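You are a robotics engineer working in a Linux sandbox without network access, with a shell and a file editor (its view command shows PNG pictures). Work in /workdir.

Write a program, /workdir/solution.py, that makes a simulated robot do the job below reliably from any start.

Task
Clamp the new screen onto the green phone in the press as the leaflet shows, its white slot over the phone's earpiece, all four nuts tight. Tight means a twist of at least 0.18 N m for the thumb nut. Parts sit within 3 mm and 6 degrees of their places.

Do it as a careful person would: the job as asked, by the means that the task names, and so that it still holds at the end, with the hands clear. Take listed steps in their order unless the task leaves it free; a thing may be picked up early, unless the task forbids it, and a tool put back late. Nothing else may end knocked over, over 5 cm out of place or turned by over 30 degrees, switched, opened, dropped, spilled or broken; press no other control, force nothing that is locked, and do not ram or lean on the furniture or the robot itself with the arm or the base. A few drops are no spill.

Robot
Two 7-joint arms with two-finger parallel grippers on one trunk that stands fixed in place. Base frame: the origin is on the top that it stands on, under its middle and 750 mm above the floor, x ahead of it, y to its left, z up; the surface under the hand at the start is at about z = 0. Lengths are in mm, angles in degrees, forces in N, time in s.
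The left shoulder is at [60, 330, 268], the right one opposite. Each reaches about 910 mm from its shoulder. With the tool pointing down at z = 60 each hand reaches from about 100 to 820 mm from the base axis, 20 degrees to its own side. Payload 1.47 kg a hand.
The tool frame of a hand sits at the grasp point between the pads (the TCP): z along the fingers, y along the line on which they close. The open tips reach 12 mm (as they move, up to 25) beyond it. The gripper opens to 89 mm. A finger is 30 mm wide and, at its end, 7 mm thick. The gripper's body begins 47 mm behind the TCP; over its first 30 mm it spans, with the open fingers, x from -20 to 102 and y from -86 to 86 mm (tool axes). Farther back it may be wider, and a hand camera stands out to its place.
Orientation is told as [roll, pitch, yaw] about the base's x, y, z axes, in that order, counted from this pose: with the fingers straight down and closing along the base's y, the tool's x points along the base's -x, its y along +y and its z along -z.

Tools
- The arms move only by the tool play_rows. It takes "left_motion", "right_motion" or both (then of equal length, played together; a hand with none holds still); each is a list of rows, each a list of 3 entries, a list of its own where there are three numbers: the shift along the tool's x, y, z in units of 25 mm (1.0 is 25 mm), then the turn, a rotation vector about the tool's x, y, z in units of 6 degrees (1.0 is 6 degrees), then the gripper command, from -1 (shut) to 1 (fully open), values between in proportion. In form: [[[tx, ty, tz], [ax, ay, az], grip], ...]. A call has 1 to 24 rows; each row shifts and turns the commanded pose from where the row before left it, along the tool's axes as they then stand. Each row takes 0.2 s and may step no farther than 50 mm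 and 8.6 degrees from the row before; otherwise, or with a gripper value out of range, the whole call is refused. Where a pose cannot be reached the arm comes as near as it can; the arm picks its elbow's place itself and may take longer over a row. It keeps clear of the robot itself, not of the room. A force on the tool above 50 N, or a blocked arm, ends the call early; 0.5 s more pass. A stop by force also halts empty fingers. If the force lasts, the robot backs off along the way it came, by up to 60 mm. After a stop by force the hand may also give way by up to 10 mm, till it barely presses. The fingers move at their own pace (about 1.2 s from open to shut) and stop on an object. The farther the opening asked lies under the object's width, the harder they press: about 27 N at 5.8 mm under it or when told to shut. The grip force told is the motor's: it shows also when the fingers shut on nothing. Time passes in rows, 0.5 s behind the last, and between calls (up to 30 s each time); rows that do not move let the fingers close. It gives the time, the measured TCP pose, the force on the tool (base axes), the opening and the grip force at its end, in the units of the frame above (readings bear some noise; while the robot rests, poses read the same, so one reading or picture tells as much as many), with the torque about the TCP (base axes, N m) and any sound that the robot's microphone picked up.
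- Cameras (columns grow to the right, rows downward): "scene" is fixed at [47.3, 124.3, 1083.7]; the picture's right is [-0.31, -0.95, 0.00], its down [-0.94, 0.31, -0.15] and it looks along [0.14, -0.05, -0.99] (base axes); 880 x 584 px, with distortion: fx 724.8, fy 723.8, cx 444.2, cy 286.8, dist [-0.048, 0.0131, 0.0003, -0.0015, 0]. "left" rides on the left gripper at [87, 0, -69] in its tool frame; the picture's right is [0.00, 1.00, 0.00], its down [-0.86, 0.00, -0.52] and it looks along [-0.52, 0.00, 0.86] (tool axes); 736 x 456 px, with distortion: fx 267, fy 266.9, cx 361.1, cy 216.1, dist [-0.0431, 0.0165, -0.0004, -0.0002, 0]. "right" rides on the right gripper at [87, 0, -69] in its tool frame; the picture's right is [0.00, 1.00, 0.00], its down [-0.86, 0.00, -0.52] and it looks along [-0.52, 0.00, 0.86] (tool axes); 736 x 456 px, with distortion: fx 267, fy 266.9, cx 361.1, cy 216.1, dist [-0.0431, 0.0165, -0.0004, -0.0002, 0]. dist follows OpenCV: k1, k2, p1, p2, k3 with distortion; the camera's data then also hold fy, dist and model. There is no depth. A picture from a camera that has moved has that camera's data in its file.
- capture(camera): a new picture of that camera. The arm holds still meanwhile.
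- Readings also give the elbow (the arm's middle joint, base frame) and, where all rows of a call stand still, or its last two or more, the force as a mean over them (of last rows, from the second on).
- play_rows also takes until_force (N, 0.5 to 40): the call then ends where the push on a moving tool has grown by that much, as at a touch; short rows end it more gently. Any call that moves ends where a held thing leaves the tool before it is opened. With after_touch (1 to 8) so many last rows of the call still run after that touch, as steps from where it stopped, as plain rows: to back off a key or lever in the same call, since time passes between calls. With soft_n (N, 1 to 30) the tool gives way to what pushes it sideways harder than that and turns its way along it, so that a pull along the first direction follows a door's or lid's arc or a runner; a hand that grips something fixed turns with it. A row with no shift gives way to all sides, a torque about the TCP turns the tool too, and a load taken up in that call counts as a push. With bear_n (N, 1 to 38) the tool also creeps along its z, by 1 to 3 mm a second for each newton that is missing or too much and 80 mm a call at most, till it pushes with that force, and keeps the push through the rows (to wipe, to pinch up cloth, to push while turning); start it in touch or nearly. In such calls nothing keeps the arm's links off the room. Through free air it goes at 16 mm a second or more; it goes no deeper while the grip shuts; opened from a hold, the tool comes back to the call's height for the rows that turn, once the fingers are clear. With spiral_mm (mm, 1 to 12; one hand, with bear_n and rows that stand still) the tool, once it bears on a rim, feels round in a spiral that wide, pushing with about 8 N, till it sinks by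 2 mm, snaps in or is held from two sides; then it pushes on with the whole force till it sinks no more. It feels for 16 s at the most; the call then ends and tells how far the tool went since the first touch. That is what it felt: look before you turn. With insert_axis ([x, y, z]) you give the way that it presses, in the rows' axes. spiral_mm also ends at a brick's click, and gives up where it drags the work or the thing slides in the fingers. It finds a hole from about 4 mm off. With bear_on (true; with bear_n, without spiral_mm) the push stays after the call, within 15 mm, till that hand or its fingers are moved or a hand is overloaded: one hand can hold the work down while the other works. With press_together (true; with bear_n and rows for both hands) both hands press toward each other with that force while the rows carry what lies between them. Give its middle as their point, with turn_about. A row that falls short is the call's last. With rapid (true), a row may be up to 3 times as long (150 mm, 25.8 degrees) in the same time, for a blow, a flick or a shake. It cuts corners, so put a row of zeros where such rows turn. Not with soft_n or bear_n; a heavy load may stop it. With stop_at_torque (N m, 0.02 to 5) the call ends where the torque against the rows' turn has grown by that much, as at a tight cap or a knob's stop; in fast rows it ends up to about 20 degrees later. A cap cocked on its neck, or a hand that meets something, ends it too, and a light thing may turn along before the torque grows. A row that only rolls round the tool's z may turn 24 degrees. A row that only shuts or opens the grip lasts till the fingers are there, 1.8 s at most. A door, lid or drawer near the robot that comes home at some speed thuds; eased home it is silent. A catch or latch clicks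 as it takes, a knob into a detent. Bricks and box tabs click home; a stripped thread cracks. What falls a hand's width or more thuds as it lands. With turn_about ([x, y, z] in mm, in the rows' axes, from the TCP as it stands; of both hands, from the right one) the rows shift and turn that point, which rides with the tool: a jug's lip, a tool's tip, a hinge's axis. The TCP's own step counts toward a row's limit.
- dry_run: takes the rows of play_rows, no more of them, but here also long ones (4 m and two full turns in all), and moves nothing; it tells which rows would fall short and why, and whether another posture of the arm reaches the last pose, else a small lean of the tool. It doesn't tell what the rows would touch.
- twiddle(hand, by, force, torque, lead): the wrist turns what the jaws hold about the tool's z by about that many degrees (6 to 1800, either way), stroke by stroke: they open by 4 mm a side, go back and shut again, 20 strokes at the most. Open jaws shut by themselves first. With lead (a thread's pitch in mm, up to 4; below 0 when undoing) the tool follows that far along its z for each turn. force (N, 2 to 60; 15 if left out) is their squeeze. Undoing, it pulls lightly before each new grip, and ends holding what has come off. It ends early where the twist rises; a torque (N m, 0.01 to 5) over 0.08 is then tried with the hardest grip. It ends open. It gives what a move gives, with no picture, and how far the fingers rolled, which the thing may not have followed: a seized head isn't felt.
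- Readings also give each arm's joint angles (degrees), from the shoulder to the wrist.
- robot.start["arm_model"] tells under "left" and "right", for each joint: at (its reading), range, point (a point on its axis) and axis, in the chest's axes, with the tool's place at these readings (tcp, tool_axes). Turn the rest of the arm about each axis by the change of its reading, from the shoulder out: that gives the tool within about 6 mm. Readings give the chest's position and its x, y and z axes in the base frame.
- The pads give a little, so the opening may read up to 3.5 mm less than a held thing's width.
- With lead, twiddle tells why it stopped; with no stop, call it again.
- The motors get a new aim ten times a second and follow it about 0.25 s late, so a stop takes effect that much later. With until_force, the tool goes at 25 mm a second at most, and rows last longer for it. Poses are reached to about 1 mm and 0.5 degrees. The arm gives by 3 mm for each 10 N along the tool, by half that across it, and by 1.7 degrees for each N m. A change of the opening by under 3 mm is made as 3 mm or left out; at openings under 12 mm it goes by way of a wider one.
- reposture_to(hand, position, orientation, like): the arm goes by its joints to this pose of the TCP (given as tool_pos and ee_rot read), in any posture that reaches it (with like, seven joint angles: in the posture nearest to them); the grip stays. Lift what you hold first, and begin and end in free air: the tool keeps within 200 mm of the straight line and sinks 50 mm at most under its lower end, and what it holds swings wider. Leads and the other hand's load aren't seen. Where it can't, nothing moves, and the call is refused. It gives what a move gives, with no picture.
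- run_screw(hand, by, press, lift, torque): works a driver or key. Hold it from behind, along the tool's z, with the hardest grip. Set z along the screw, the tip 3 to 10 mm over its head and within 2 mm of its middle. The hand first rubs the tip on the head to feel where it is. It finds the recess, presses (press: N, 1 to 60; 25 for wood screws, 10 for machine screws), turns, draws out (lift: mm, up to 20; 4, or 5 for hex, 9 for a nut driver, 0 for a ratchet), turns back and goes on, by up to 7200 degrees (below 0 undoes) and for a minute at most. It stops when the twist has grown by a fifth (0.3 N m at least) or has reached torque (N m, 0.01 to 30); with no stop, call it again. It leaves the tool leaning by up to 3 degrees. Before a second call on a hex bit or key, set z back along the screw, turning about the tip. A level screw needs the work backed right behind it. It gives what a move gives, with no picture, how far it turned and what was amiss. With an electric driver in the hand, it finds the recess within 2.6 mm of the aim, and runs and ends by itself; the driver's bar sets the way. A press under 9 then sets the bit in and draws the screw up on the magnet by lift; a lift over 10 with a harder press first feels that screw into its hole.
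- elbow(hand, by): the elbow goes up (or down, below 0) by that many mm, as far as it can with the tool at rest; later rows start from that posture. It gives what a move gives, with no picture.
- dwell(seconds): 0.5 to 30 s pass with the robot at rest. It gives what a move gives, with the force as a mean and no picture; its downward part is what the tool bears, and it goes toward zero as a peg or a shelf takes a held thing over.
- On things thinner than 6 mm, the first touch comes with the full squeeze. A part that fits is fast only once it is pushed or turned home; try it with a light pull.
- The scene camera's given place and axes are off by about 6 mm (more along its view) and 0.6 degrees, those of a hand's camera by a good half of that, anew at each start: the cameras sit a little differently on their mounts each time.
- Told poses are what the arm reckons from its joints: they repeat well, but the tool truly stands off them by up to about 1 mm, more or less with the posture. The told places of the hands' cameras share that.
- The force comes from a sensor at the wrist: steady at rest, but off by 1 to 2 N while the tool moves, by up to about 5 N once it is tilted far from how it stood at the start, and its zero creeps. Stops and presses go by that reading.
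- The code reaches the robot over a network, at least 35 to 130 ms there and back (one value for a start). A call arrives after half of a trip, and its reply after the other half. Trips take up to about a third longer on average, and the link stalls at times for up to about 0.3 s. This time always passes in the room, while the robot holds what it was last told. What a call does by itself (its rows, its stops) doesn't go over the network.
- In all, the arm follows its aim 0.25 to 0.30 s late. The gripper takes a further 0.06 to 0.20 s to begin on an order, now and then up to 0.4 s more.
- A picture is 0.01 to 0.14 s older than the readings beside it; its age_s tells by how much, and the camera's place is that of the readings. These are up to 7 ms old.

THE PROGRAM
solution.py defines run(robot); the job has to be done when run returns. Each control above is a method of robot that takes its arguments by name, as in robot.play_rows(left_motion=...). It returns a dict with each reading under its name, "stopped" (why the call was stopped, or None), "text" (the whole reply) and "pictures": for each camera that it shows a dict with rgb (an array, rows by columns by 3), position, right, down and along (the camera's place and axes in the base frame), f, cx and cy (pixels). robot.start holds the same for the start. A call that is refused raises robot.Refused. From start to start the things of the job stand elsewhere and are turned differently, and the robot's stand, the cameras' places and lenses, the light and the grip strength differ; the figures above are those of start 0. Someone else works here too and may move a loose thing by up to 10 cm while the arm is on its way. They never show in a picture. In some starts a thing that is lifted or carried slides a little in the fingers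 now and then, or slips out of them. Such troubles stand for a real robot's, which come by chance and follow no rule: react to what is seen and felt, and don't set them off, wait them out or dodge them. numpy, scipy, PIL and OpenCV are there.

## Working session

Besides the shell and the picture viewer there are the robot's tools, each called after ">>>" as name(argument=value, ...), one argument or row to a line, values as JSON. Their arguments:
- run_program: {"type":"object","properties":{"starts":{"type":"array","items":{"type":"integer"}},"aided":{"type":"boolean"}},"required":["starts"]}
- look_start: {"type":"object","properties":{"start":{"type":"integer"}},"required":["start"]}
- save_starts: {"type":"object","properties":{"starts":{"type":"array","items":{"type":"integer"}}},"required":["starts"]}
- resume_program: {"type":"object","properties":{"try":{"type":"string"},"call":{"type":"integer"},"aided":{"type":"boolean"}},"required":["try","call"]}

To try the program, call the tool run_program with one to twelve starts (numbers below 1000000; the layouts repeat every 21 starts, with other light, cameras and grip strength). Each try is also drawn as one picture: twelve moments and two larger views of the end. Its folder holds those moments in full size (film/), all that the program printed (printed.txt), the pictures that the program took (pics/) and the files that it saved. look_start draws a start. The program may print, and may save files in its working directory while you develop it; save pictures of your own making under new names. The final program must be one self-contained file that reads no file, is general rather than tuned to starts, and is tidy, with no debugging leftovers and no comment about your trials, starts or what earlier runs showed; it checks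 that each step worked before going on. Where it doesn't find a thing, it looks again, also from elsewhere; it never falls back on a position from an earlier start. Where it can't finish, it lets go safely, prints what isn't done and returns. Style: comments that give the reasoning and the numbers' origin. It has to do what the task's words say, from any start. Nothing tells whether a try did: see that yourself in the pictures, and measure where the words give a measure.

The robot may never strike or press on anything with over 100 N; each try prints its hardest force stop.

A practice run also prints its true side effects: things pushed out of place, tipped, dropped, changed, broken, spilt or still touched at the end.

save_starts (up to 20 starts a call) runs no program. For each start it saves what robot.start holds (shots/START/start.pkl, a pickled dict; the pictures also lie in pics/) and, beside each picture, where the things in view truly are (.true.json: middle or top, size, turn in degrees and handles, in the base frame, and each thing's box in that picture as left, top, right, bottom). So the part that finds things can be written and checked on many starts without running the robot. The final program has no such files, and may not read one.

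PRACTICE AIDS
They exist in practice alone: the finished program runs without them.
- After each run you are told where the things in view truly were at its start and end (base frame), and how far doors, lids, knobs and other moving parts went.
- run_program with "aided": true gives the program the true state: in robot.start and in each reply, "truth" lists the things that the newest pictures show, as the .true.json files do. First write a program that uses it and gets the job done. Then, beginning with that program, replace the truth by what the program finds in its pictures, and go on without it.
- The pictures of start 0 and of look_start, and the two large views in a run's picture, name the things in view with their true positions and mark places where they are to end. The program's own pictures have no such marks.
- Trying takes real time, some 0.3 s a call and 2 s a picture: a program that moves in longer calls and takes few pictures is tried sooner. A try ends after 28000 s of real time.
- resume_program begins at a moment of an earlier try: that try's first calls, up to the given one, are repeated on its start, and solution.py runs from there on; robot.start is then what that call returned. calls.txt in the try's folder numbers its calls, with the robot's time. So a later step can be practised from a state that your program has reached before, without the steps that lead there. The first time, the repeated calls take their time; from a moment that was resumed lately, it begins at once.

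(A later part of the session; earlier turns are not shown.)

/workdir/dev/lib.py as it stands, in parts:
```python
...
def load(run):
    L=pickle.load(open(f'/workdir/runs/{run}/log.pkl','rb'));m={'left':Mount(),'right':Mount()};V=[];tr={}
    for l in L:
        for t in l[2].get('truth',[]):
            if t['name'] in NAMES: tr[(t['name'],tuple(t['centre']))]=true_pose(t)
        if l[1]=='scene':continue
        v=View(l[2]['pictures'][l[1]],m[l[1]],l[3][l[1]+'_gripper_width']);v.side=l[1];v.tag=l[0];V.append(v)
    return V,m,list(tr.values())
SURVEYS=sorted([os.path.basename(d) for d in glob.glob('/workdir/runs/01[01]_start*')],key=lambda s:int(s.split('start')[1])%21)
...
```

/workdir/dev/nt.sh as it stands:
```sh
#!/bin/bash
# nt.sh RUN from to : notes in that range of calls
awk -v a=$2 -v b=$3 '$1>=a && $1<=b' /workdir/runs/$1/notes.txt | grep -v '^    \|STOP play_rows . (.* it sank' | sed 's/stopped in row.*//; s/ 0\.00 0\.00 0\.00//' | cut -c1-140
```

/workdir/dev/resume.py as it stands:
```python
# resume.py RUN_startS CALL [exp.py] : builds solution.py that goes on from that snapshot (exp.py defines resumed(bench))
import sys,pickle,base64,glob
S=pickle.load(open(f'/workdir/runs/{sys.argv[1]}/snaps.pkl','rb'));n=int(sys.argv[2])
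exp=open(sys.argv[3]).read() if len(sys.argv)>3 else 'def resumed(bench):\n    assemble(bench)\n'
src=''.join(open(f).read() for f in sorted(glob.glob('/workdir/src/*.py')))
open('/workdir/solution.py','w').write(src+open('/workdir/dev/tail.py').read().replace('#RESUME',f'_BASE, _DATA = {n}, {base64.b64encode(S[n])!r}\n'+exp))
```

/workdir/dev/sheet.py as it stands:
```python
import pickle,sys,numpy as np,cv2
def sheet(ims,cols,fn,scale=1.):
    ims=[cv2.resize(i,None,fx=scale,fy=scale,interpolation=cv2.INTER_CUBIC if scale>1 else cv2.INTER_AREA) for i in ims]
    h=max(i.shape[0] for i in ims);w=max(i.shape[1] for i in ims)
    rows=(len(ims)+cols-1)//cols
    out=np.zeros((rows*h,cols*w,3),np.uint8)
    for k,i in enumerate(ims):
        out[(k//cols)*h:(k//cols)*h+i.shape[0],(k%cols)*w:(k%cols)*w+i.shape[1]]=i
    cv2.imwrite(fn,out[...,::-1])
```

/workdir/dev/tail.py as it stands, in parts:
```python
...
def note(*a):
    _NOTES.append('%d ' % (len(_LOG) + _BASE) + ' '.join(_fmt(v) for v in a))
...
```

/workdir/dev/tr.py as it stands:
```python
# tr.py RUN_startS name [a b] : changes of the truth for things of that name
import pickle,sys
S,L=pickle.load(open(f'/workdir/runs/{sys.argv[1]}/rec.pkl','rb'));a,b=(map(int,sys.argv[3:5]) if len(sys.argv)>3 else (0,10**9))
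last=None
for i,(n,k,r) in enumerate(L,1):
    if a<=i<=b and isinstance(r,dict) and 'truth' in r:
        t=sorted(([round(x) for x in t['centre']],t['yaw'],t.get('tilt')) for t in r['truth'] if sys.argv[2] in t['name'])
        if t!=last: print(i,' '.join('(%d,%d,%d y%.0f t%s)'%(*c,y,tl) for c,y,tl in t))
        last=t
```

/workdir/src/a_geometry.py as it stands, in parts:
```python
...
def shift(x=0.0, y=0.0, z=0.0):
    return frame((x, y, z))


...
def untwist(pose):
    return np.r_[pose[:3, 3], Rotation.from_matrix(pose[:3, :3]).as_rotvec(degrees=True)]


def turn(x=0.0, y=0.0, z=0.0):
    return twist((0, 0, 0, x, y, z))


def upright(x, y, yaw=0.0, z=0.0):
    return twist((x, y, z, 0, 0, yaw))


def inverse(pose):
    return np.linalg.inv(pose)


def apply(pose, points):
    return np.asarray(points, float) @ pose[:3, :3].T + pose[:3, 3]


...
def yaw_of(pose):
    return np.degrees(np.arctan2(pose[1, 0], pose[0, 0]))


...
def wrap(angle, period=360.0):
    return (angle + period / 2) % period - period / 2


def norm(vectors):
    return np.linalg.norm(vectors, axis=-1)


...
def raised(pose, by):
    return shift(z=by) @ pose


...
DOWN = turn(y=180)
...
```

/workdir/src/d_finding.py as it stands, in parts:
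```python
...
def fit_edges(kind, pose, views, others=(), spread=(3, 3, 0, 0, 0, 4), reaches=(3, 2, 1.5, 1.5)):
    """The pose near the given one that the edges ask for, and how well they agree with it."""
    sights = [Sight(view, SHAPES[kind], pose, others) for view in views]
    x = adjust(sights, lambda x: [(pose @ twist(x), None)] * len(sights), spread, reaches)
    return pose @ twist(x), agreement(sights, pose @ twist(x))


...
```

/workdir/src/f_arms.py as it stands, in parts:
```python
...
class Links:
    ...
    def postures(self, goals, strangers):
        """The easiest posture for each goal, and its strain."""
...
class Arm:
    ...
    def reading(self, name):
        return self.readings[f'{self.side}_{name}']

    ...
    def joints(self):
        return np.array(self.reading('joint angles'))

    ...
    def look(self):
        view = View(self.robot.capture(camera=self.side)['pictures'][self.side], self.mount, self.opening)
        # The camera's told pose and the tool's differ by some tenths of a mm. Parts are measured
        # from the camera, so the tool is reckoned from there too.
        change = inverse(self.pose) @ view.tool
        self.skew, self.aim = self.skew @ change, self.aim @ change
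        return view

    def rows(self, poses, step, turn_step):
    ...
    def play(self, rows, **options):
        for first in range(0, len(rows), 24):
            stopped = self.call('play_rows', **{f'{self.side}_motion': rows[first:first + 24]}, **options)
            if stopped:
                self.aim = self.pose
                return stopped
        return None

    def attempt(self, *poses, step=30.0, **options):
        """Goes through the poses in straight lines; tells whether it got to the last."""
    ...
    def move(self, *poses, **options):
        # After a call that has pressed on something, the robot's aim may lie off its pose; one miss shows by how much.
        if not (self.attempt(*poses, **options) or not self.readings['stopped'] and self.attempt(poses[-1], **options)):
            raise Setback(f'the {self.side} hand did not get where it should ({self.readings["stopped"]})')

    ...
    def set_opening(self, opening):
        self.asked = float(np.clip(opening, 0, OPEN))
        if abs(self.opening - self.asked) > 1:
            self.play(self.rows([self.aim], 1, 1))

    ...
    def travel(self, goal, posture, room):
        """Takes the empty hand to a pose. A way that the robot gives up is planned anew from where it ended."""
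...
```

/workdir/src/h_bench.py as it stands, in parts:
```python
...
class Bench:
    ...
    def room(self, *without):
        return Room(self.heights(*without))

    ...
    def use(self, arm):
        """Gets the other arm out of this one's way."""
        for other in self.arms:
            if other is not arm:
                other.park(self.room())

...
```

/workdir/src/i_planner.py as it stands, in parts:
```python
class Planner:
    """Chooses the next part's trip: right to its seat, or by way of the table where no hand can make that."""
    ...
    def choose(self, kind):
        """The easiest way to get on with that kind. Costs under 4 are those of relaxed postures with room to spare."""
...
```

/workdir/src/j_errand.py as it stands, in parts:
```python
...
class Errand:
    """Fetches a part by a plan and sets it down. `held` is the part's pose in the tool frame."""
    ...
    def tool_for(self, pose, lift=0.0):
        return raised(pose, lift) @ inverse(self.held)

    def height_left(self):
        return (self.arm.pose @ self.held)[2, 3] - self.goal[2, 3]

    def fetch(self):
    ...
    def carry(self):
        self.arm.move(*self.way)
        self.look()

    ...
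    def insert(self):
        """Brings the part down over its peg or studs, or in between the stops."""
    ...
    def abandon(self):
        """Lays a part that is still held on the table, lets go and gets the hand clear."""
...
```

```bash
cd /workdir; cat runs/029_start140/notes.txt;  ls runs/029_start140/film
```

```text
467 start [449 288 91] [27 -1.4 -21 144 -0.40 38 -94] [0.00 1.1 -0.80]
468 tw 50 1 [0.00 -0.80 0.50] [27 -1.4 -21 144 -0.80 38 -144] 41 None
470     [[449 286 69] -150 0 [61 77]]
471 tw 50 1 [-0.30 -0.70 0.10] [25 -1.3 -19.0 144 -0.90 38 -139] 41 None
473     [[449 286 69] 160 0 [61 77]]
474 tw 100 2 [-0.30 -1.1 -0.60] [22 -1.1 -15.4 144 -0.70 38 -119] 42 None
476     [[449 286 69] 60 0 [61 77]]
477 tw 200 2 [-0.80 -1.2 -1.4] [17.5 -1.1 -11.0 144 -0.60 37 -139] 41 None
479     [[449 286 68] -140 0 [60 76]]
cpu 0
00_964s.png
01_964s.png
02_964s.png
03_1029s.png
04_1029s.png
05_1029s.png
06_1029s.png
07_1029s.png
08_1029s.png
09_1048s.png
10_1048s.png
11_1048s.png
```

```bash
cd /workdir; python3 - <<'E'
import pickle,glob,numpy as np
for d in sorted(glob.glob('/workdir/runs/02[57]_start*')):
    S,L=pickle.load(open(d+'/rec.pkl','rb'))
    prev=None
    for i,(n,k,r) in enumerate(L,1):
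        if n=='twiddle' and isinstance(r,dict):
            h=k['hand'];dp=np.array(r[h+'_tool_pos'])-prev[h+'_tool_pos'];dp[2]+=r['fingers rolled']*1.25/360
            if abs(dp).max()>1.8: print(d[-12:],i,h[0],k['torque'],'d',dp.round(1),'rolled',r['fingers rolled'],r['strokes'],np.round(prev[h+'_joint angles']).astype(int),np.round(r[h+'_joint angles']).astype(int),(r['stopped'] or '')[:20])
        if isinstance(r,dict) and 'time_s' in r: prev=r
E
```

```text
025_start106 568 l 0.25 d [-1.9 -2.   0. ] rolled 671.0 9 [ 38 -56 -55 171 -50  61 -39] [  7 -39 -16 175 -15  45 -14] the twist at the wri
025_start116 429 r 0.25 d [0.3 2.1 0.5] rolled 405.0 5 [ 55  22   2 113  -2  45  75] [ 79  24 -24 112  13  46 128] it turns too hard, o
025_start116 457 r 0.25 d [-0.4  2.   0.5] rolled 10.0 2 [ 58  22   0 113   0  45  44] [ 60  22  -2 112   1  45  60] the twist at the wri
027_start132 635 l 0.06 d [ 0.2 -0.7  5.7] rolled 1010.0 7 [ 34  -1   3 143   1  38 -36] [  23   -1   14  143    0   39 -146] 
027_start134 492 r 0.06 d [ 0.3  0.2 -2. ] rolled 750.0 6 [ 79  39 -16  87  13  56 174] [ 55  39  15  88 -11  54  38] 
027_start136 435 l 0.06 d [0.6 1.7 2.3] rolled 310.0 2 [-10 -31   1 170   1  41 128] [  7 -32 -19 170 -15  43   9] the grip shut on not
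027_start138 734 l 0.25 d [0.7 0.1 2. ] rolled 960.0 6 [ 80  15   5 124  -2  42 -99] [  32   24   55  123  -29   45 -140] 
027_start138 763 l 0.25 d [ 1.  -3.3  8.8] rolled 990.0 7 [ 82  15   3 124  -1  42 -70] [  31   26   56  122  -30   46 -140] 
027_start138 764 l 0.25 d [-0.7  0.5  3.6] rolled 450.0 4 [  31   26   56  122  -30   46 -140] [ 42  20  44 124 -20  43 -58] 
027_start140 485 l 0.06 d [-1.2  0.3  3.4] rolled 60.0 1 [ 23  -1 -17 144   0  38 -94] [ 17  -2 -11 144   0  38  25] the grip shut on not
027_start143 577 r 0.06 d [ 1.4 -1.8  2.6] rolled 1140.0 7 [ 59  50  17  68 -14  63 -62] [ 79  50 -15  69  13  63 166] 
027_start143 586 r 0.25 d [-1.8  2.  -0.9] rolled 706.0 6 [ 67  29   0 101   0  49 109] [ 76  30 -10 100   7  50 112] it turns too hard, o
027_start143 593 r 0.25 d [-3.7  1.  -1.5] rolled 423.0 5 [ 62  53   1  60  -1  66 104] [ 55  54  14  60 -12  66  21] the twist at the wri
027_start143 609 r 0.25 d [-2.4 -0.9 10.2] rolled 990.0 7 [69 49  2 69 -1 63 82] [ 78  49 -13  69  11  64 166] 
027_start143 610 r 0.25 d [0.8 0.4 4. ] rolled 450.0 4 [ 78  49 -13  69  11  64 166] [68 48  3 69 -3 63 83] 
027_start143 616 r 0.25 d [0.9 1.8 0.7] rolled 52.0 2 [ 67  29   2 102  -1  49  80] [ 66  30   3 101  -2  49  80] the twist at the wri
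027_start143 637 r 0.25 d [-1.3  2.1 11.1] rolled 980.0 6 [67 48  3 70 -3 62 82] [ 77  48 -11  70   9  62 157] 
027_start143 638 r 0.25 d [ 0.5 -0.2  3.4] rolled 460.0 4 [ 77  48 -11  70   9  62 157] [67 47  4 70 -3 62 83] 
```

```bash
cd /workdir; cat > dev/e13.py <<'E'
def resumed(bench):
    planner = Planner(bench)
    plan = planner.choose('nut')
    e = Errand(planner, plan); arm = e.arm
    e.fetch(); e.carry()
    arm.move(e.tool_for(e.goal, 15), step=15)
    e.look()
    back = 0 - arm.outward * arm.joints[6]
    base = e.tool_for(e.goal, 15)
    arm.move(*[base @ turn(z=-back * k / 4) for k in range(1, 5)])
    yaw = -back
    def seen():
        view = arm.look()
        pose, agree = fit_edges('nut', view.tool @ e.held, [view], (), (1, 1, 2, 3, 3, 0), (5, 4, 3, 2, 1.5))
        return untwist(inverse(view.tool) @ pose @ inverse(e.held))[2:5]
    for off in (0, 0, 0.5, -0.5, 1.0, -1.0, 0.0, 0.3):
        def tool(h): return shift(x=off) @ raised(base, h - 15) @ turn(z=yaw)
        def pull(what):
            h0 = e.height_left(); f0 = arm.reading('wrist_force')[2]
            arm.attempt(tool(13), step=0.7, until_force=7)
            held = bool(arm.readings['stopped'])
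            note('  pull', what, h0, f0, '->', e.height_left(), arm.reading('wrist_force'), held)
            return held
        arm.move(tool(11.5))
        arm.attempt(tool(5), step=0.7, until_force=2)
        note('down', off, e.height_left(), arm.reading('wrist_force'), seen())
        k = 0
        while pull(-20 * k) and k < 8:
            k += 1; yaw -= 20
            arm.play(arm.rows([arm.aim @ turn(z=-20)], 4, 12)); arm.aim = arm.pose
        yaw += 20 * k
        arm.move(tool(15))
        note('up', seen())
    e.abandon()
E
python3 dev/resume.py 027_start140 467 dev/e13.py 2>&1 | tail -1
```

```text
(no output)
```

>>> resume_program(
  try="027_start140",
  call=467,
  aided=true,
)

```text
start 140: the program ran to its end; ended at 1029 s after 68 calls; force stops 0; side effects: none; picture: runs/030_start140/film.png
truly, at the start (base frame, mm): press base middle [394.0, 256.0, 32.0], turned 79.0 degrees; corner stop middle [224.0, 370.0, 10.0], turned -130.0 degrees; corner stop middle [241.0, 288.0, 10.0], turned -66.0 degrees; corner stop middle [122.0, 237.0, 10.0], turned -99.0 degrees; silicone pad middle [464.0, 52.0, 3.0], turned 74.0 degrees; screenless phone middle [282.0, 486.0, 4.0], turned 72.0 degrees; new screen middle [354.0, 480.0, 13.0], turned -90.0 degrees; press plate middle [379.0, 640.0, 5.0], turned -173.0 degrees; clamp bar middle [224.0, 192.0, 6.0], turned 128.0 degrees; clamp bar middle [99.0, -125.0, 6.0], turned 155.0 degrees; thick washer middle [242.0, 3.0, 12.0], turned -90.0 degrees; thick washer middle [292.0, 3.0, 12.0], turned -90.0 degrees; thick washer middle [354.0, 3.0, 12.0], turned -89.0 degrees; thick washer middle [392.0, 3.0, 12.0], turned -90.0 degrees; thumb nut middle [564.0, -68.0,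 8.0], turned -118.0 degrees; thumb nut middle [139.0, 55.0, 8.0], turned 161.0 degrees
truly, at the end (base frame, mm): press base middle [395.0, 257.0, 32.0], turned 79.0 degrees; corner stop middle [376.0, 330.0, 24.0], turned 80.0 degrees; corner stop middle [414.0, 185.0, 24.0], turned -102.0 degrees; corner stop middle [350.0, 197.0, 24.0], turned 169.0 degrees; corner stop middle [439.0, 318.0, 24.0], turned -12.0 degrees; silicone pad middle [395.0, 256.0, 17.0], turned 79.0 degrees; screenless phone middle [395.0, 258.0, 24.0], turned 79.0 degrees; new screen middle [395.0, 258.0, 27.0], turned 80.0 degrees; press plate middle [395.0, 257.0, 33.0], turned 79.0 degrees; clamp bar middle [387.0, 219.0, 45.0], turned 79.0 degrees; clamp bar middle [402.0, 296.0, 44.0], turned -101.0 degrees; thick washer middle [355.0, 306.0, 52.0], turned -40.0 degrees; thick washer middle [449.0, 288.0, 53.0], turned -41.0 degrees; thick washer middle [339.0, 227.0, 52.0], turned -68.0 degrees; thick washer middle [434.0, 210.0, 54.0], turned -77.0 degrees; thumb nut middle [423.0, 390.0, 8.0], turned -8.0 degrees
```

```bash
cd /workdir; dev/nt.sh 030_start140 0 9999 | grep -v 'STOP'
```

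```text
471 follow [0.36 0.73 -0.00] 0.89
474 follow [-0.07 0.50 -0.00] 0.93
476 grip -1.2 [-0.80 0.20 1.0]
477 follow [-0.04 0.95 -0.00] 0.90
479 held [-0.04 -0.09 0.04 -0.12 0.13 -0.00] 0.85
479 press [1.0 0.48 -0.62 0.00 0.00 0.01] -0.20 0.60
481 held [-0.37 -0.10 0.14 -0.18 0.63 -0.00] 0.90
481 press [0.16 -0.17 0.26 0.00 0.00 0.07] 0.06 0.60
485 down 0 8.1 [-1.3 -0.60 0.90] [0.74 0.09 0.44]
486   pull 0 8.1 0.90 -> 12.8 [-0.50 0.00 0.20] False
488 up [0.66 0.11 0.33]
491 down 0 7.9 [0.20 -0.70 -1.7] [0.55 0.11 0.50]
492   pull 0 7.9 -1.7 -> 13.9 [-0.60 -0.40 0.40] False
494 up [0.49 0.25 0.51]
497 down 0.50 8.6 [-0.70 -0.20 0.00] [1.2 0.34 0.69]
498   pull 0 8.6 0.00 -> 13.5 [-0.60 0.00 0.10] False
500 up [1.1 0.41 0.59]
503 down -0.50 8.9 [0.10 0.40 0.80] [1.2 0.11 1.0]
504   pull 0 8.6 0.80 -> 12.4 [-0.60 0.00 0.40] False
506 up [1.2 0.24 0.89]
509 down 1.0 9.6 [-1.7 -0.80 1.2] [1.8 0.24 0.90]
510   pull 0 9.7 1.2 -> 13.5 [-0.70 -0.10 0.30] False
512 up [1.8 0.21 0.90]
515 down -1.0 12.4 [0.60 0.10 0.70] [1.9 0.31 -5.8]
516   pull 0 12.4 0.70 -> 13.6 [2.1 0.30 1.5] False
518 up [1.9 0.40 -5.3]
521 down 0.00 12.0 [-0.10 -0.20 1.5] [1.8 0.58 -5.8]
522   pull 0 12.0 1.5 -> 13.1 [-0.30 0.00 0.80] False
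524 up [2.0 0.37 -5.8]
527 down 0.30 12.0 [-0.70 -0.10 1.3] [1.8 0.51 -5.9]
528   pull 0 11.8 1.3 -> 12.7 [-0.60 -0.30 0.30] False
530 up [1.9 0.52 -5.8]
531 LAY DOWN [424 390 0.00]
```

```bash
cd /workdir
dev/nt.sh 027_start133 250 300; python3 - <<'E'
import pickle,numpy as np
for run,lo in (('027_start133',250),('027_start146',120)):
    S,L=pickle.load(open(f'/workdir/runs/{run}/rec.pkl','rb'))
    for i,(n,k,r) in enumerate(L,1):
        if isinstance(r,dict) and 'time_s' in r: prev=r
        if n=='dry_run' and i>lo:
            h='left' if 'left_motion' in k else 'right'
            print(run,i,h,prev[h+'_tool_pos'],prev[h+'_ee_rot'],np.round(prev[h+'_joint angles']).astype(int),len(k[h+'_motion']));print('   ',(r if isinstance(r,str) else r['text'])[:700].replace('\n',' | '))
E
```

```text
251 down [-0.39 0.15 22 -0.06 0.07 0.28] [-0.40 0.60 -0.90] None
252 down [-0.19 -0.20 -0.60 0.04 0.07 -0.22] [0.00 0.50 0.10] None
255 press [0.07 0.31 -0.42 0.00 0.00 -0.05] 0.83 0.79
255 placed [-0.30 -0.00 -0.39 -0.04 0.30 -0.51] 0.80
255 follow [-0.40 -0.01 -0.57] 0.80
255 SNAP 255
255 PLAN bar left [150 337 0.00] None 9.7 [-92 -30 48 176 40 63 -3.1]
259 follow [-1.2 0.31 -0.16] 1.0
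260 SETBACK the left arm could not carry the bar that way
260 SNAP 260
260 PLAN bar left [149 336 0.00] None 11.9 [6.6 -13.2 -70 169 4.0 58 -161]
265 follow [1.8 -0.70 -0.01] 0.87
266 SETBACK the left arm could not carry the bar that way
266 SNAP 266
266 PLAN bar left [150 338 0.00] None 12.6 [4.7 26 -58 157 37 79 165]
271 follow [-0.84 -0.55 0.01] 0.96
272 SETBACK the left arm could not carry the bar that way
272 SNAP 272
272 NO PLAN bar
027_start133 260 left [165.3, 426.7, 96.6] [-0.2, -30.0, -99.5] [-96 -38  40 166  29  79  -3] 23
    left hand would fall short: row 2 (row 2: the arm would meet the robot's body; short by 15.0 mm and 0.0 degrees; another posture of the arm reaches the last pose)
027_start133 266 left [164.3, 427.7, 83.9] [0.2, 45.2, 80.4] [   1  -22  -67  159   -4   74 -154] 15
    left hand would fall short: row 1, 2, 3 (row 1: the arm would meet the robot's body; short by 25.0 mm and 0.0 degrees; another posture of the arm reaches the last pose)
027_start133 272 left [165.4, 430.2, 64.6] [0.8, 60.1, 81.1] [  6  33 -68 146  32  92 163] 13
    left hand would fall short: row 1, 2 (row 1: the arm would meet the robot's body; short by 34.0 mm and 0.0 degrees; another posture of the arm reaches the last pose)
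027_start146 134 right [196.2, 346.5, 94.7] [-0.3, -30.0, 175.9] [67 66  6 39 23 84 69] 14
    right hand would fall short: row 1, 2, 3 (row 1: the arm would meet the robot's body; short by 23.0 mm and 0.0 degrees; another posture of the arm reaches the last pose)
027_start146 143 left [195.7, 346.5, 94.8] [-0.3, -30.4, 176.4] [ 40 -37 -46 165 -24  78  17] 14
    left hand would fall short: row 1, 2, 3 (row 1: the arm would meet the robot's body; short by 25.0 mm and 0.0 degrees; another posture of the arm reaches the last pose)
027_start146 149 left [192.6, 384.0, 94.7] [-0.1, -30.0, -139.0] [-76 -39  50 164  28  79 -16] 24
    left hand would fall short: row 2, 3, 4, 5, 6, 7, 8, 9, 10, 11, 12, 13, 14, 15, 16, 17, 18, 19, 20, 21, 22, 23, 24 (row 2: the arm would meet the robot's body; short by 25.0 mm and 4.0 degrees; another posture of the arm reaches the last pose)
027_start146 155 left [200.3, 437.9, 91.1] [-0.1, -29.9, 156.0] [ 17 -32 -34 166 -35  73 -13] 9
    every row is in reach
027_start146 205 left [211.8, 443.3, 91.8] [-0.2, -30.1, 159.3] [-26 -23  10 164 -16  64 -28] 8
    every row is in reach
027_start146 222 left [215.0, 344.6, 83.9] [-0.1, 44.8, -3.8] [-83 -37  86 152  24  83 148] 24
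    left hand would fall short: row 2 (row 2: the arm would meet the robot's body; short by 34.0 mm and 0.0 degrees; another posture of the arm reaches the last pose)
027_start146 228 left [208.1, 396.6, 82.5] [0.0, 45.1, 41.4] [  51  -40  -88  151  -24   82 -142] 15
    left hand would fall short: row 2, 3, 4, 5, 6, 7, 8, 9, 10, 11, 12, 13, 14, 15 (row 2: the arm would meet the robot's body; short by 22.0 mm and 0.0 degrees; another posture of the arm reaches the last pose)
027_start146 234 left [231.3, 343.4, 63.9] [-0.1, 60.1, -4.0] [ 42  22 -40 139   7  85 167] 15
    left hand would fall short: row 2, 3 (row 2: the arm would meet the robot's body; short by 28.0 mm and 0.0 degrees; another posture of the arm reaches the last pose)
```

```bash
cd /workdir; dev/nt.sh 027_start146 20 300 | grep -v 'follow\|press\|held \[\|down\|grip\|miss\|placed\|SNAP\|RESCUE'; cat dev/t11.py dev/t13.py dev/lib.py
```

```text
23 PLAN stop right [182 137 0.00] 0 0.76 [76 23 0.01 124 -0.01 34 -131]
44 spiral [-0.15 -0.08 -0.40 -0.01 -0.02 0.09] 
47 PLAN stop right [120 132 0.00] 1 0.76 [84 18.8 -0.01 130 -0.00 31 12.2]
67 PLAN stop right [168 294 0.00] None 1.8 [73 40 3.9 96 18.0 39 100]
70 REFUSED reposture_to it found no way there; nothing moved
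71 REFUSED reposture_to it found no way there; nothing moved
74 REFUSED reposture_to it found no way there; nothing moved
77 REFUSED reposture_to it found no way there; nothing moved
77 SETBACK there is no free way for the right hand
77 PLAN stop right [168 294 0.00] None 4.7 [72 49 4.0 78 12.5 60 61]
79 REFUSED reposture_to it found no way there; nothing moved
80 REFUSED reposture_to it found no way there; nothing moved
83 REFUSED reposture_to it found no way there; nothing moved
86 REFUSED reposture_to it found no way there; nothing moved
86 SETBACK there is no free way for the right hand
86 PLAN stop left [168 294 0.00] None 5.3 [6.8 -16.4 0.82 173 9.6 53 7.3]
104 PLAN stop left [220 100 0.00] 2 0.99 [54 -8.3 2.7 167 1.0 22 49]
121 spiral [-0.12 0.04 -0.16 0.01 -0.31 -0.33] None
125 PLAN stop right [146 342 0.00] None 4.7 [70 67 5.8 49 25 74 67]
134 SETBACK the right arm could not carry the stop that way
134 PLAN stop left [145 342 0.00] None 5.9 [41 -32 -57 175 -34 63 18.4]
143 SETBACK the left arm could not carry the stop that way
143 PLAN stop left [144 342 0.00] None 7.9 [-71 -30 54 174 35 62 -13.3]
149 SETBACK the left arm could not carry the stop that way
149 PLAN phone left [158 458 0.00] None 4.1 [13.6 -21 -44 173 -47 55 -11.6]
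161 STOP play_rows 5 (left hand): the held thing left the tool; the commanded pose is now the measured one
161 SETBACK the left hand did not get where it should (
195 FOUND nut(374,-205,0) screen(349,382,12) nut(219,31,0) nut(87,-187,0) plate(534,463,0) nut(538,-121,0) pad(460,-7,0 15
195 PLAN phone left [169 460 0.00] None 4.1 [-32 -13.2 6.8 172 -28 47 -23]
216 PLAN stop left [146 342 0.00] None 10.0 [-85 -41 96 161 35 73 142]
222 SETBACK the left arm could not carry the stop that way
222 PLAN stop left [146 342 0.00] None 13.0 [53 -43 -97 161 -34 72 -138]
228 SETBACK the left arm could not carry the stop that way
228 PLAN stop left [146 343 0.00] None 13.3 [39 21 -36 151 6.7 72 168]
234 SETBACK the left arm could not carry the stop that way
234 NO PLAN stop
from lib import *
import time
from multiprocessing import Pool
class R:
    def __init__(s,n): s.start=pickle.load(open(f'/workdir/shots/{n}/start.pkl','rb'))
def setq(a,p,q): a.aim=p;a.readings[a.side+'_joint angles']=q
def go(run):
    cv2.setNumThreads(1)
    V,m,p=loadfound(run);j=Bench(R(int(run.split('start')[1])));j.map_table(V,p);P=Planner(j);t=time.time();o=run[9:]+':'
    for kind in SEATS:
        n=0
        while j.loose(kind):
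            pl=P.choose(kind);n+=1
            if pl is None or n>10: o+=f' FAIL {kind}{[q.pose[:2,3].round() for q in j.loose(kind)]}';[setattr(q,'seat',0) for q in j.loose(kind)];break
            for a in j.arms:
                if a is not pl.arm and not a.parked:
                    if not next(a.routes(a.rest,a.rest_posture[0],Room(j.heights())),None): o+=' NOPARK '
                    setq(a,a.rest,a.rest_posture[0])
                a.parked=a is not pl.arm
            a=pl.arm;a.readings[a.side+'_gripper_width']=pl.opening
            if not next(a.routes(backed(pl.part.pose@pl.grasp.tool,75),pl.posture,Room(j.heights())),None): o+=f' NOWAY{kind}{pl.part.pose[:2,3]}{a.side[0]} '
            e=at_least(backed(pl.goal@pl.grasp.tool,40),110);setq(a,e,a.links.postures([e],a.strangers)[0][0])
            if pl.cost>4 or pl.part.kind!=kind: o+=f' {"R" if pl.seat is None else "D"}:{pl.part.kind}{pl.part.pose[:2,3].round()}{pl.arm.side[0]} c{pl.cost:.1f} L{lean_of(pl.grasp.tool):.0f}{" TIGHT" if pl.opening-pl.grasp.width<5 else ""}'+f' q{pl.posture[2]:.0f} '
            else: o+=pl.arm.side[0] if pl.seat is not None else '*'
            pl.part.pose=pl.goal;pl.part.seat=pl.seat
    return o+f' t{time.time()-t:.0f}'
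if __name__=='__main__':
    np.set_printoptions(precision=0,formatter={'float':lambda v:'%d'%v})
    runs=[SURVEYS[int(a)] for a in sys.argv[1:]] or SURVEYS
    for r in Pool(2).imap(go,runs):print(r)
# why a part has no plan:  t13.py layout kind x y
from t11 import *
np.set_printoptions(precision=0,formatter={'float':lambda v:'%d'%v if abs(v)<1e9 else 'inf'})
def prep(n,kind,x,y,last=True):
    run=SURVEYS[n%21];V,m,p=loadfound(run);j=Bench(R(int(run.split('start')[1])));j.map_table(V,p);P=Planner(j)
    part=min(j.loose(kind),key=lambda q:norm(q.pose[:2,3]-(x,y)))
    for k in SEATS:
        for q in j.loose(k):
            if q is not part and (k!=kind or last):
                q.seat,q.pose=j.goals(k)[0][:2]
        if k==kind:break
    return j,part
def why(n,kind,x,y):
    j,part=prep(n,kind,x,y);room=Room(j.heights(part));G=grasps(kind,part.pose,j.rail_yaw)
    tools=np.array([part.pose@g.tool for g in G]);fit=room.fits(tools,WIDTH[kind],2,True)
    o=f'{n} {kind} {part.pose[:2,3]} yaw {yaw_of(part.pose):.0f} grasps {len(G)} fit {fit.sum()}'
    for a in j.arms:
        q,s=a.links.postures(tools,a.strangers);o+=f' | {a.side} reach {np.isfinite(s).sum()} both {(np.isfinite(s)&fit).sum()} best {s[fit].min() if fit.any() else 0:.1f}'
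    print(o,'direct',len(Planner(j).direct_plans(part)))
    H=j.heights(part);c=cells_of(part.pose[:3,3]).astype(int);im=cv2.applyColorMap(u8(np.sqrt(H/265)),cv2.COLORMAP_JET)
    cv2.polylines(im,[cv2.convexHull(cells_of(apply(part.pose,np.concatenate(SHAPES[kind].corners)))[:,::-1].round().astype(np.int32))],True,(255,255,255))
    im=np.pad(im,((100,100),(100,100),(0,0)))[c[0]+15:c[0]+185,c[1]+15:c[1]+185][::-1,::-1]
    return cv2.resize(im,None,fx=2,fy=2,interpolation=cv2.INTER_NEAREST)
if __name__=='__main__':
    ims=[why(int(a.split(',')[0]),a.split(',')[1],*map(float,a.split(',')[2:])) for a in sys.argv[1:]]
    while len(ims)%4: ims.append(ims[0]*0)
    cv2.imwrite('/tmp/v.png',np.vstack([np.hstack(ims[i:i+4]) for i in range(0,len(ims),4)]))
import glob,pickle,sys,os
sys.path.insert(0,'/workdir/dev')
from sheet import sheet
def source(): return ''.join(open(f).read() for f in sorted(glob.glob('/workdir/src/*.py')))
import numpy as np
np.set_printoptions(suppress=True,linewidth=200,precision=2)
def note(*a): pass
exec(source(),globals())
NAMES={'press base':'press','corner stop':'stop','silicone pad':'pad','screenless phone':'phone','new screen':'screen','press plate':'plate','clamp bar':'bar','thick washer':'washer','thumb nut':'nut'}
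def true_pose(t):
    k=NAMES[t['name']];c=t['centre'];T=upright(c[0],c[1],t['yaw'],t['foot_top_z'][0])
    if k=='stop':T=T@shift(8,8)
    if k=='bar':T=T@turn(z=90)
    return k,T
def load(run):
    L=pickle.load(open(f'/workdir/runs/{run}/log.pkl','rb'));m={'left':Mount(),'right':Mount()};V=[];tr={}
    for l in L:
        for t in l[2].get('truth',[]):
            if t['name'] in NAMES: tr[(t['name'],tuple(t['centre']))]=true_pose(t)
        if l[1]=='scene':continue
        v=View(l[2]['pictures'][l[1]],m[l[1]],l[3][l[1]+'_gripper_width']);v.side=l[1];v.tag=l[0];V.append(v)
    return V,m,list(tr.values())
SURVEYS=sorted([os.path.basename(d) for d in glob.glob('/workdir/runs/01[01]_start*')],key=lambda s:int(s.split('start')[1])%21)
def draw(v,items,scale=2,crop=True,pad=10,size=None):
    """items: list of base-frame point arrays"""
    im=cv2.resize(v.rgb,None,fx=scale,fy=scale,interpolation=cv2.INTER_CUBIC);al=[]
    for P in items:
        uv=(v.pixels(P)+.5)*scale-.5;al.append(uv)
        for u in uv: cv2.circle(im,(int(u[0]*16),int(u[1]*16)),14,(255,0,255),-1,cv2.LINE_AA,4)
    if crop:
        uv=np.concatenate(al);lo=np.maximum(uv.min(0)-pad*scale,0).astype(int);hi=(uv.max(0)+pad*scale).astype(int);im=im[lo[1]:hi[1],lo[0]:hi[0]]
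    if size: f=size/max(im.shape[:2]);im=cv2.resize(im,None,fx=f,fy=f,interpolation=cv2.INTER_AREA)
    return np.ascontiguousarray(im)
def start_truth(s):
    import json;tr={}
    for f in glob.glob(f'/workdir/shots/{s}/**/*.true.json',recursive=True):
        d=json.load(open(f));d=d if isinstance(d,list) else d.get('things',d)
        for t in d:
            if t['name'] in NAMES: tr[(t['name'],tuple(t['centre']))]=true_pose(t)
    return list(tr.values())
def loadcal(run):
    V,m,tr=load(run);c,p=pickle.load(open('/workdir/dev/cal.pkl','rb'))[run]
    for h in m: m[h].camera,m[h].arm=c[h];m[h].known=True
    return V,m,p
def loadfound(run):
    V,m,tr=load(run);c,p=pickle.load(open('/workdir/dev/found.pkl','rb'))[run]
    for h in m: m[h].camera,m[h].arm,m[h].wood=c[h];m[h].known=True
    return V,m,p
def u8(a): return (np.clip(a,0,1)*255).astype(np.uint8)
```

```bash
cd /workdir; ls runs | head -80 | tr '\n' ' '; sed -n '/^def run/,$p' runs/023*/solution.py | grep -v '^$' | tail -60 | head -70; cat runs/023*/printed.txt | head -60
```

```text
003_start17 004_start0 005_start0 006_start0 007_start0 008_start0 009_start1 009_start12 010_start10 010_start2 010_start21 010_start22 010_start3 010_start4 010_start5 010_start6 010_start7 010_start8 010_start9 011_start11 011_start13 011_start14 011_start15 011_start16 011_start17 011_start18 011_start19 011_start20 011_start33 012_start0 013_start0 014_start0 015_start0 016_start0 017_start0 018_start0 019_start0 020_start0 021_start0 022_start16 022_start2 022_start3 022_start6 023_start0 024_start0 024_start33 025_start105 025_start106 025_start116 025_start121 026_start116 027_start131 027_start132 027_start133 027_start134 027_start136 027_start138 027_start139 027_start140 027_start141 027_start143 027_start144 027_start146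 028_start140 029_start140 030_start140 def run(robot):
    job = Job(robot)
    job.first_survey()
    setbacks = 0
    for kind in SEATS:
        while len(job.seated(kind)) < KIT[kind] and setbacks < 6:
            plan = job.choose_plan(kind)
            if plan is None:
                return
            errand = Errand(job, plan)
            try:
                errand.fetch()
                errand.carry()
                errand.set_down()
            except OutOfReach as setback:
                job.spoilt.add(plan.key)
                setbacks += 0.3
            except Setback as setback:
                setbacks += 1
                errand.abandon()
                job.survey()
    for arm in job.arms:
        arm.park(Room(job.heights()))
def run(robot):
    job=Job(robot);R,L=job.arms;room=Room(job.heights());out=[]
    for a in job.arms: a.move(at_least(a.aim,340))
    def go(a,g):
        q,s=a.links.postures([g],a.strangers)
        if s[0]==np.inf: raise Setback('no posture')
        a.travel(g,q[0],room)
    def dry(a,ps):
        try: return robot.dry_run(**{a.side+'_motion':a.rows(ps,1e3,1e3)})['text']
        except robot.Refused as e: return 'REF '+str(e)
    def pose(r,b,z,lean,az,roll):
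        # wrist leans toward bearing b+az
        return upright(60+r*np.cos(np.radians(b)),330+r*np.sin(np.radians(b)),b+az,z)@turn(y=lean)@turn(z=roll)@DOWN
    for a,other,b in ((L,R,0),(R,L,-40)):
        other.park(room)
        for lean,az in [(0,0)]+[(l,z) for l in (15,30,45,60,72) for z in (0,-45,-90)]:
            for roll in (0,90,180,270):
                if lean>40 and roll==180: continue
                try: go(a,pose(260,b if a is L else -70,360,lean,az if a is L else az+30,roll))
                except Setback as e: out.append(('skip',a.side,lean,az,roll,str(e)));continue
                rs=list(range(260,50,-10))
                ps=[pose(260,b,360,lean,az,roll)]+[pose(r,b,25,lean,az,roll) for r in rs]
                out.append(('line',a.side,lean,az,roll,ps,dry(a,ps),a.joints))
                for r in (80,100,120,140,160):
                    p=pose(r,b,25,lean,az,roll)
                    out.append(('one',a.side,lean,az,roll,r,p,dry(a,[ps[0],ps[1],p]),a.joints))
    import pickle;pickle.dump(out,open('out.pkl','wb'))
```

```bash
cd /workdir; python3 - <<'E'
import pickle,re,numpy as np
out=pickle.load(open('runs/023_start0/out.pkl','rb'))
for o in out:
    if o[0]=='line' and o[3] in (0,-45) and o[2] in (15,30,45,60):
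        t=o[6];m=re.search(r'row (\d+): (.*?); short by ([\d.]+) mm',t)
        ones=[(p[5],re.search(r'short by ([\d.]+) mm',p[7])) for p in out if p[0]=='one' and p[1:5]==o[1:5]]
        print(o[1][0],o[2:5],(270-10*(int(m.group(1))-1),m.group(2)[:28],m.group(3)) if m else t[:30],[(r,m.group(1)) for r,m in ones if m],np.round(o[7]).astype(int))
E
```

```text
l (15, 0, 0) (170, 'the arm would meet the robot', '9.0') [(80, '102.0'), (100, '77.0'), (120, '59.0'), (140, '38.0'), (160, '21.0')] [-59 -41  38 119  17 108 152]
l (15, 0, 90) (140, 'the arm would meet the robot', '8.0') [(80, '66.0'), (100, '46.0'), (120, '26.0'), (140, '6.0')] [  2 -28  -1 120  -1 103 -89]
l (15, 0, 180) (110, 'the arm would meet the robot', '5.0') [(80, '34.0'), (100, '14.0')] [  0 -29   0 120   0 103   0]
l (15, 0, 270) (140, 'the arm would meet the robot', '6.0') [(80, '66.0'), (100, '46.0'), (120, '26.0'), (140, '6.0')] [ -1 -29   1 120   0 103  90]
l (15, -45, 0) (130, 'joint 4, 7 at its end (1 is ', '12.0') [(80, '75.0'), (100, '42.0'), (120, '32.0')] [  1 -32   6 123  -7 100 140]
l (15, -45, 90) (120, 'joint 4 at its end (1 is at ', '10.0') [(80, '52.0'), (100, '33.0'), (120, '12.0')] [   5  -32    3  123   -8  100 -128]
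l (15, -45, 180) (120, 'joint 4 at its end (1 is at ', '10.0') [(80, '45.0'), (100, '30.0'), (120, '12.0')] [  4 -32   3 123  -8 100 -39]
l (15, -45, 270) (120, 'joint 4 at its end (1 is at ', '10.0') [(80, '53.0'), (100, '30.0'), (120, '12.0')] [  6 -32   2 123  -8 101  52]
l (30, 0, 0) (130, 'the arm would meet the robot', '10.0') [(80, '56.0'), (100, '40.0'), (120, '32.0')] [-98 -59  56 108  23 128 126]
l (30, 0, 90) (130, 'the arm would meet the robot', '8.0') [(80, '58.0'), (100, '38.0'), (120, '17.0')] [ -2 -16   2 111   0 115 -90]
l (30, 0, 180) (70, 'joint 4 at its end (1 is at ', '11.0') [] [ -1 -16   1 111   0 115   0]
l (30, 0, 270) (130, 'the arm would meet the robot', '8.0') [(80, '58.0'), (100, '38.0'), (120, '17.0')] [ -1 -16   1 111   0 115  90]
l (30, -45, 0) (120, 'the arm would meet the robot', '5.0') [(80, '45.0'), (100, '25.0'), (120, '6.0')] [  8 -22   6 117 -14 110 146]
l (30, -45, 90) (120, 'the arm would meet the robot', '6.0') [(80, '46.0'), (100, '26.0'), (120, '6.0')] [  12  -22    2  117  -15  110 -123]
l (30, -45, 180) (120, 'the arm would meet the robot', '4.0') [(80, '44.0'), (100, '24.0')] [ 11 -22   3 117 -15 110 -33]
l (30, -45, 270) (120, 'the arm would meet the robot', '7.0') [(80, '48.0'), (100, '28.0'), (120, '9.0')] [  7 -22   7 117 -14 110  56]
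l (45, 0, 0) (90, 'the arm would meet the robot', '5.0') [(80, '14.0')] [-108  -62   66  100   16  136  118]
l (45, 0, 90) (120, 'the arm would meet the robot', '9.0') [(80, '49.0'), (100, '29.0'), (120, '9.0')] [ -7  -4   7 103   0 126 -91]
l (45, 0, 270) (120, 'the arm would meet the robot', '9.0') [(80, '49.0'), (100, '29.0'), (120, '9.0')] [ -1  -4   1 103   0 126  90]
l (45, -45, 0) (110, 'the arm would meet the robot', '13.0') [(80, '42.0'), (100, '23.0')] [  8 -12  10 112 -20 120 149]
l (45, -45, 90) (120, 'the arm would meet the robot', '4.0') [(80, '44.0'), (100, '24.0'), (120, '4.0')] [  14  -12    5  112  -20  120 -120]
l (45, -45, 270) (120, 'the arm would meet the robot', '5.0') [(80, '45.0'), (100, '24.0'), (120, '4.0')] [  7 -12  11 112 -20 119  59]
l (60, 0, 0) (80, 'the arm would meet the robot', '4.0') [] [-115  -66   74   96    7  141  109]
l (60, 0, 90) (110, 'the arm would meet the robot', '11.0') [(80, '41.0'), (100, '21.0')] [ -1   6   1  97   0 137 -90]
l (60, 0, 270) (110, 'the arm would meet the robot', '11.0') [(80, '41.0'), (100, '21.0')] [  0   6   0  97   0 137  90]
l (60, -45, 0) (120, 'the arm would meet the robot', '6.0') [(80, '48.0'), (100, '28.0'), (120, '7.0')] [ 13  -2  10 108 -25 129 152]
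l (60, -45, 90) (110, 'the arm would meet the robot', '9.0') [(80, '38.0'), (100, '19.0')] [  16   -2    6  108  -25  129 -118]
l (60, -45, 270) (110, 'the arm would meet the robot', '10.0') [(80, '39.0'), (100, '19.0')] [ 13  -2   9 108 -25 129  62]
r (15, 0, 0) (140, 'the arm would meet the robot', '12.0') [(80, '72.0'), (100, '51.0'), (120, '32.0'), (140, '11.0')] [ 74 -15  -3 114  14  77 -72]
r (15, 0, 90) (140, 'the arm would meet the robot', '4.0') [(80, '63.0'), (100, '42.0'), (120, '23.0')] [  89  -16  -16  114   10   76 -158]
r (15, 0, 180) (100, 'the arm would meet the other', '10.0') [(80, '30.0'), (100, '10.0')] [ 70 -15   0 114  15  77 108]
r (15, 0, 270) (130, 'the arm would meet the robot', '13.0') [(80, '63.0'), (100, '42.0'), (120, '23.0')] [ 74 -15  -3 113  14  77  18]
r (15, -45, 0) (110, 'the arm would meet the robot', '12.0') [(80, '42.0'), (100, '21.0')] [ 76 -22   0 121   5  66 -21]
r (15, -45, 90) (120, 'the arm would meet the robot', '7.0') [(80, '48.0'), (100, '27.0'), (120, '7.0')] [  75  -22    0  121    5   66 -111]
r (15, -45, 180) (110, 'the arm would meet the robot', '5.0') [(80, '35.0'), (100, '15.0')] [ 60 -22  13 121  11  67 154]
r (15, -45, 270) (120, 'the arm would meet the robot', '7.0') [(80, '48.0'), (100, '27.0'), (120, '7.0')] [ 82 -22  -5 121   3  66  71]
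r (30, 0, 0) (110, 'the arm would meet the robot', '11.0') [(80, '41.0'), (100, '20.0')] [ 68 -19  -4 120  29  73 -83]
r (30, 0, 90) (200, 'joint 1 at its end (1 is at ', '8.0') [(80, '128.0'), (100, '108.0'), (120, '88.0'), (140, '68.0'), (160, '48.0')] [ 104  -23  -34  121   16   68 -163]
r (30, 0, 180) (80, 'the arm would meet the robot', '8.0') [(80, '6.0')] [ 66 -18  -2 120  30  73  96]
r (30, 0, 270) (130, 'the arm would meet the robot', '6.0') [(80, '56.0'), (100, '36.0'), (120, '16.0')] [ 69 -19  -5 120  28  73   7]
r (30, -45, 0) (100, 'the arm would meet the robot', '12.0') [(80, '32.0'), (100, '12.0')] [ 79 -32  -5 136  11  48 -26]
r (30, -45, 90) (120, 'the arm would meet the robot', '7.0') [(80, '48.0'), (100, '27.0'), (120, '7.0')] [  76  -32   -2  135   12   49 -117]
r (30, -45, 180) (110, 'the arm would meet the robot', '4.0') [(80, '34.0'), (100, '14.0')] [ 66 -32   6 135  19  50 148]
r (30, -45, 270) (120, 'the arm would meet the robot', '5.0') [(80, '45.0'), (100, '25.0'), (120, '4.0')] [ 83 -32  -8 136   8  48  66]
r (45, 0, 0) (80, 'the arm would meet the robot', '11.0') [(80, '11.0')] [ 67 -20  -9 126  44  72 -96]
r (45, 0, 90) (150, 'joint 1, 2 at its end (1 is ', '8.0') [(80, '77.0'), (100, '58.0'), (120, '37.0'), (140, '18.0')] [ 125  -40  -53  129   12   57 -161]
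r (45, 0, 270) (120, 'the arm would meet the robot', '6.0') [(80, '46.0'), (100, '25.0'), (120, '6.0')] [ 68 -20 -10 126  44  72  -5]
r (45, -45, 0) (100, 'the arm would meet the robot', '12.0') [(80, '32.0'), (100, '12.0')] [ 85 -40 -10 149  16  29 -32]
r (45, -45, 90) (120, 'joint 1, 2 at its end (1 is ', '4.0') [(80, '44.0'), (100, '24.0'), (120, '4.0')] [  80  -39   -5  148   23   30 -126]
r (45, -45, 270) (120, 'the arm would meet the robot', '4.0') [(80, '44.0'), (100, '24.0')] [ 91 -41 -16 149   8  28  65]
r (60, 0, 0) (80, 'the arm would meet the robot', '9.0') [(80, '8.0')] [  64  -19  -13  131   59   76 -108]
r (60, 0, 90) (120, 'joint 1, 2 at its end (1 is ', '6.0') [(80, '46.0'), (100, '26.0'), (120, '6.0')] [ 138  -64  -63  136   -3   48 -152]
r (60, 0, 270) (110, 'the arm would meet the robot', '8.0') [(80, '38.0'), (100, '18.0')] [ 68 -19 -15 131  58  75 -17]
r (60, -45, 0) (110, 'the arm would meet the robot', '10.0') [(80, '41.0'), (100, '20.0')] [ 71 -42   6 154  67  21 -72]
r (60, -45, 90) (110, 'the arm would meet the robot', '6.0') [(80, '35.0'), (100, '16.0')] [  94  -45  -15  158   34    9 -139]
r (60, -45, 270) (110, 'the arm would meet the robot', '7.0') [(80, '38.0'), (100, '17.0')] [ 76 -42   2 155  62  18  21]
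```

```bash
cd /workdir; cat > /tmp/a.py <<'E'
import sys;sys.path.insert(0,'/workdir/dev')
from lib import *
F=pickle.load(open('/workdir/dev/found.pkl','rb'))
for run in SURVEYS:
    c,p=F[run];o=''
    for k,T in p:
        for nm,col in (('L',(60,330)),('R',(60,-330))):
            mid=apply(T,(-8,-8,0) if k=='stop' else (0,0,0))[:2]-col;r=norm(mid)
            if r<(175 if k!='press' else 260): b=np.degrees(np.arctan2(mid[1],mid[0]));o+=f' {k}{nm}(r{r:.0f} b{b:.0f} rel{wrap(yaw_of(T)-b,360 if k=="stop" else 180):.0f})'
    print(int(run.split('start')[1])%21,o)
E
python3 /tmp/a.py
```

```text
0  stopL(r135 b-17 rel-104) nutR(r174 b43 rel-42)
1  stopL(r128 b26 rel-64) barL(r127 b-86 rel68) stopL(r172 b45 rel135)
2  stopL(r165 b6 rel93) stopL(r106 b-18 rel-149)
3  barL(r158 b-64 rel10) stopL(r140 b-15 rel-153)
4  barL(r138 b-53 rel48) stopL(r156 b13 rel-77) stopL(r138 b-24 rel50) stopL(r131 b63 rel66)
5  barL(r158 b-42 rel88) stopL(r159 b39 rel64)
6  stopR(r150 b36 rel-177)
7  nutL(r159 b-48 rel48) barL(r89 b5 rel76) stopL(r165 b12 rel-1)
8  barL(r121 b58 rel-44) barL(r120 b-79 rel61) stopL(r121 b8 rel128)
9  stopL(r103 b-17 rel-58)
10  stopL(r131 b-32 rel32) stopL(r97 b-8 rel-108) stopL(r155 b48 rel81)
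11  phoneL(r142 b-26 rel-57)
12  pressR(r236 b68 rel-74) stopR(r142 b29 rel-125)
13  barL(r137 b-47 rel55)
14  stopL(r170 b14 rel-144) stopL(r112 b-56 rel-43)
15  barL(r163 b-44 rel4) stopL(r167 b-85 rel-92) stopL(r134 b14 rel151)
16  stopL(r115 b-38 rel117)
17  stopL(r132 b-27 rel167) phoneL(r166 b44 rel-35) stopL(r95 b-97 rel-73)
18  pressL(r245 b12 rel76) barL(r165 b49 rel35) stopL(r139 b-88 rel81) stopL(r144 b-44 rel-124) stopL(r130 b2 rel-72) stopL(r168 b74 rel32)
19  nutL(r141 b-54 rel54)
20  nutR(r145 b79 rel-79) stopL(r121 b-23 rel76) stopL(r97 b11 rel165) phoneL(r162 b52 rel-76)
```

```bash
cd /workdir; cat > dev/e14.py <<'E'
def resumed(bench):
    import re, pickle
    R, L = bench.arms; room = bench.room(); out = []; robot = L.robot
    bench.use(L)
    def dry(a, ps, w):
        keep = a.asked; a.asked = w
        try: return robot.dry_run(**{a.side + '_motion': a.rows(ps, 1e3, 1e3)})['text']
        except robot.Refused as e: return 'REF ' + str(e)
        finally: a.asked = keep
    def pose(r, b, z, lean, az, roll):
        return upright(60 + r * np.cos(np.radians(b)), 330 + r * np.sin(np.radians(b)), b + az, z) @ turn(y=lean) @ turn(z=roll) @ DOWN
    a = L
    for lean, roll in ((30, 180), (15, 180), (45, 0), (60, 0)):
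        for w in (89, 44, 0):
            a.set_opening(w)
            g = pose(260, -10, 200, lean, 0, roll)
            q, s = a.links.postures([g], a.strangers)
            a.travel(g, q[0], room)
            for az in (0, -20, -45, -70):
                for z in (20, 35, 60):
                    ps = [pose(200, -10, z + 40, lean, az, roll), pose(160, -10, z, lean, az, roll), pose(50, -10, z, lean, az, roll)]
                    t = dry(a, ps, w)
                    out.append((lean, roll, w, az, z, t))
            out.append((lean, roll, w, 'other', 35, dry(a, [pose(160, -10, 35, lean, 0, roll), pose(50, -10, 35, lean, 0, roll)], 89 if w < 80 else 44)))
    pickle.dump(out, open('out.pkl', 'wb'))
E
grep SNAP runs/027_start133/notes.txt | head -3; python3 dev/resume.py 027_start133 23 dev/e14.py
```

```text
23 SNAP 23
43 SNAP 43
67 SNAP 67
```

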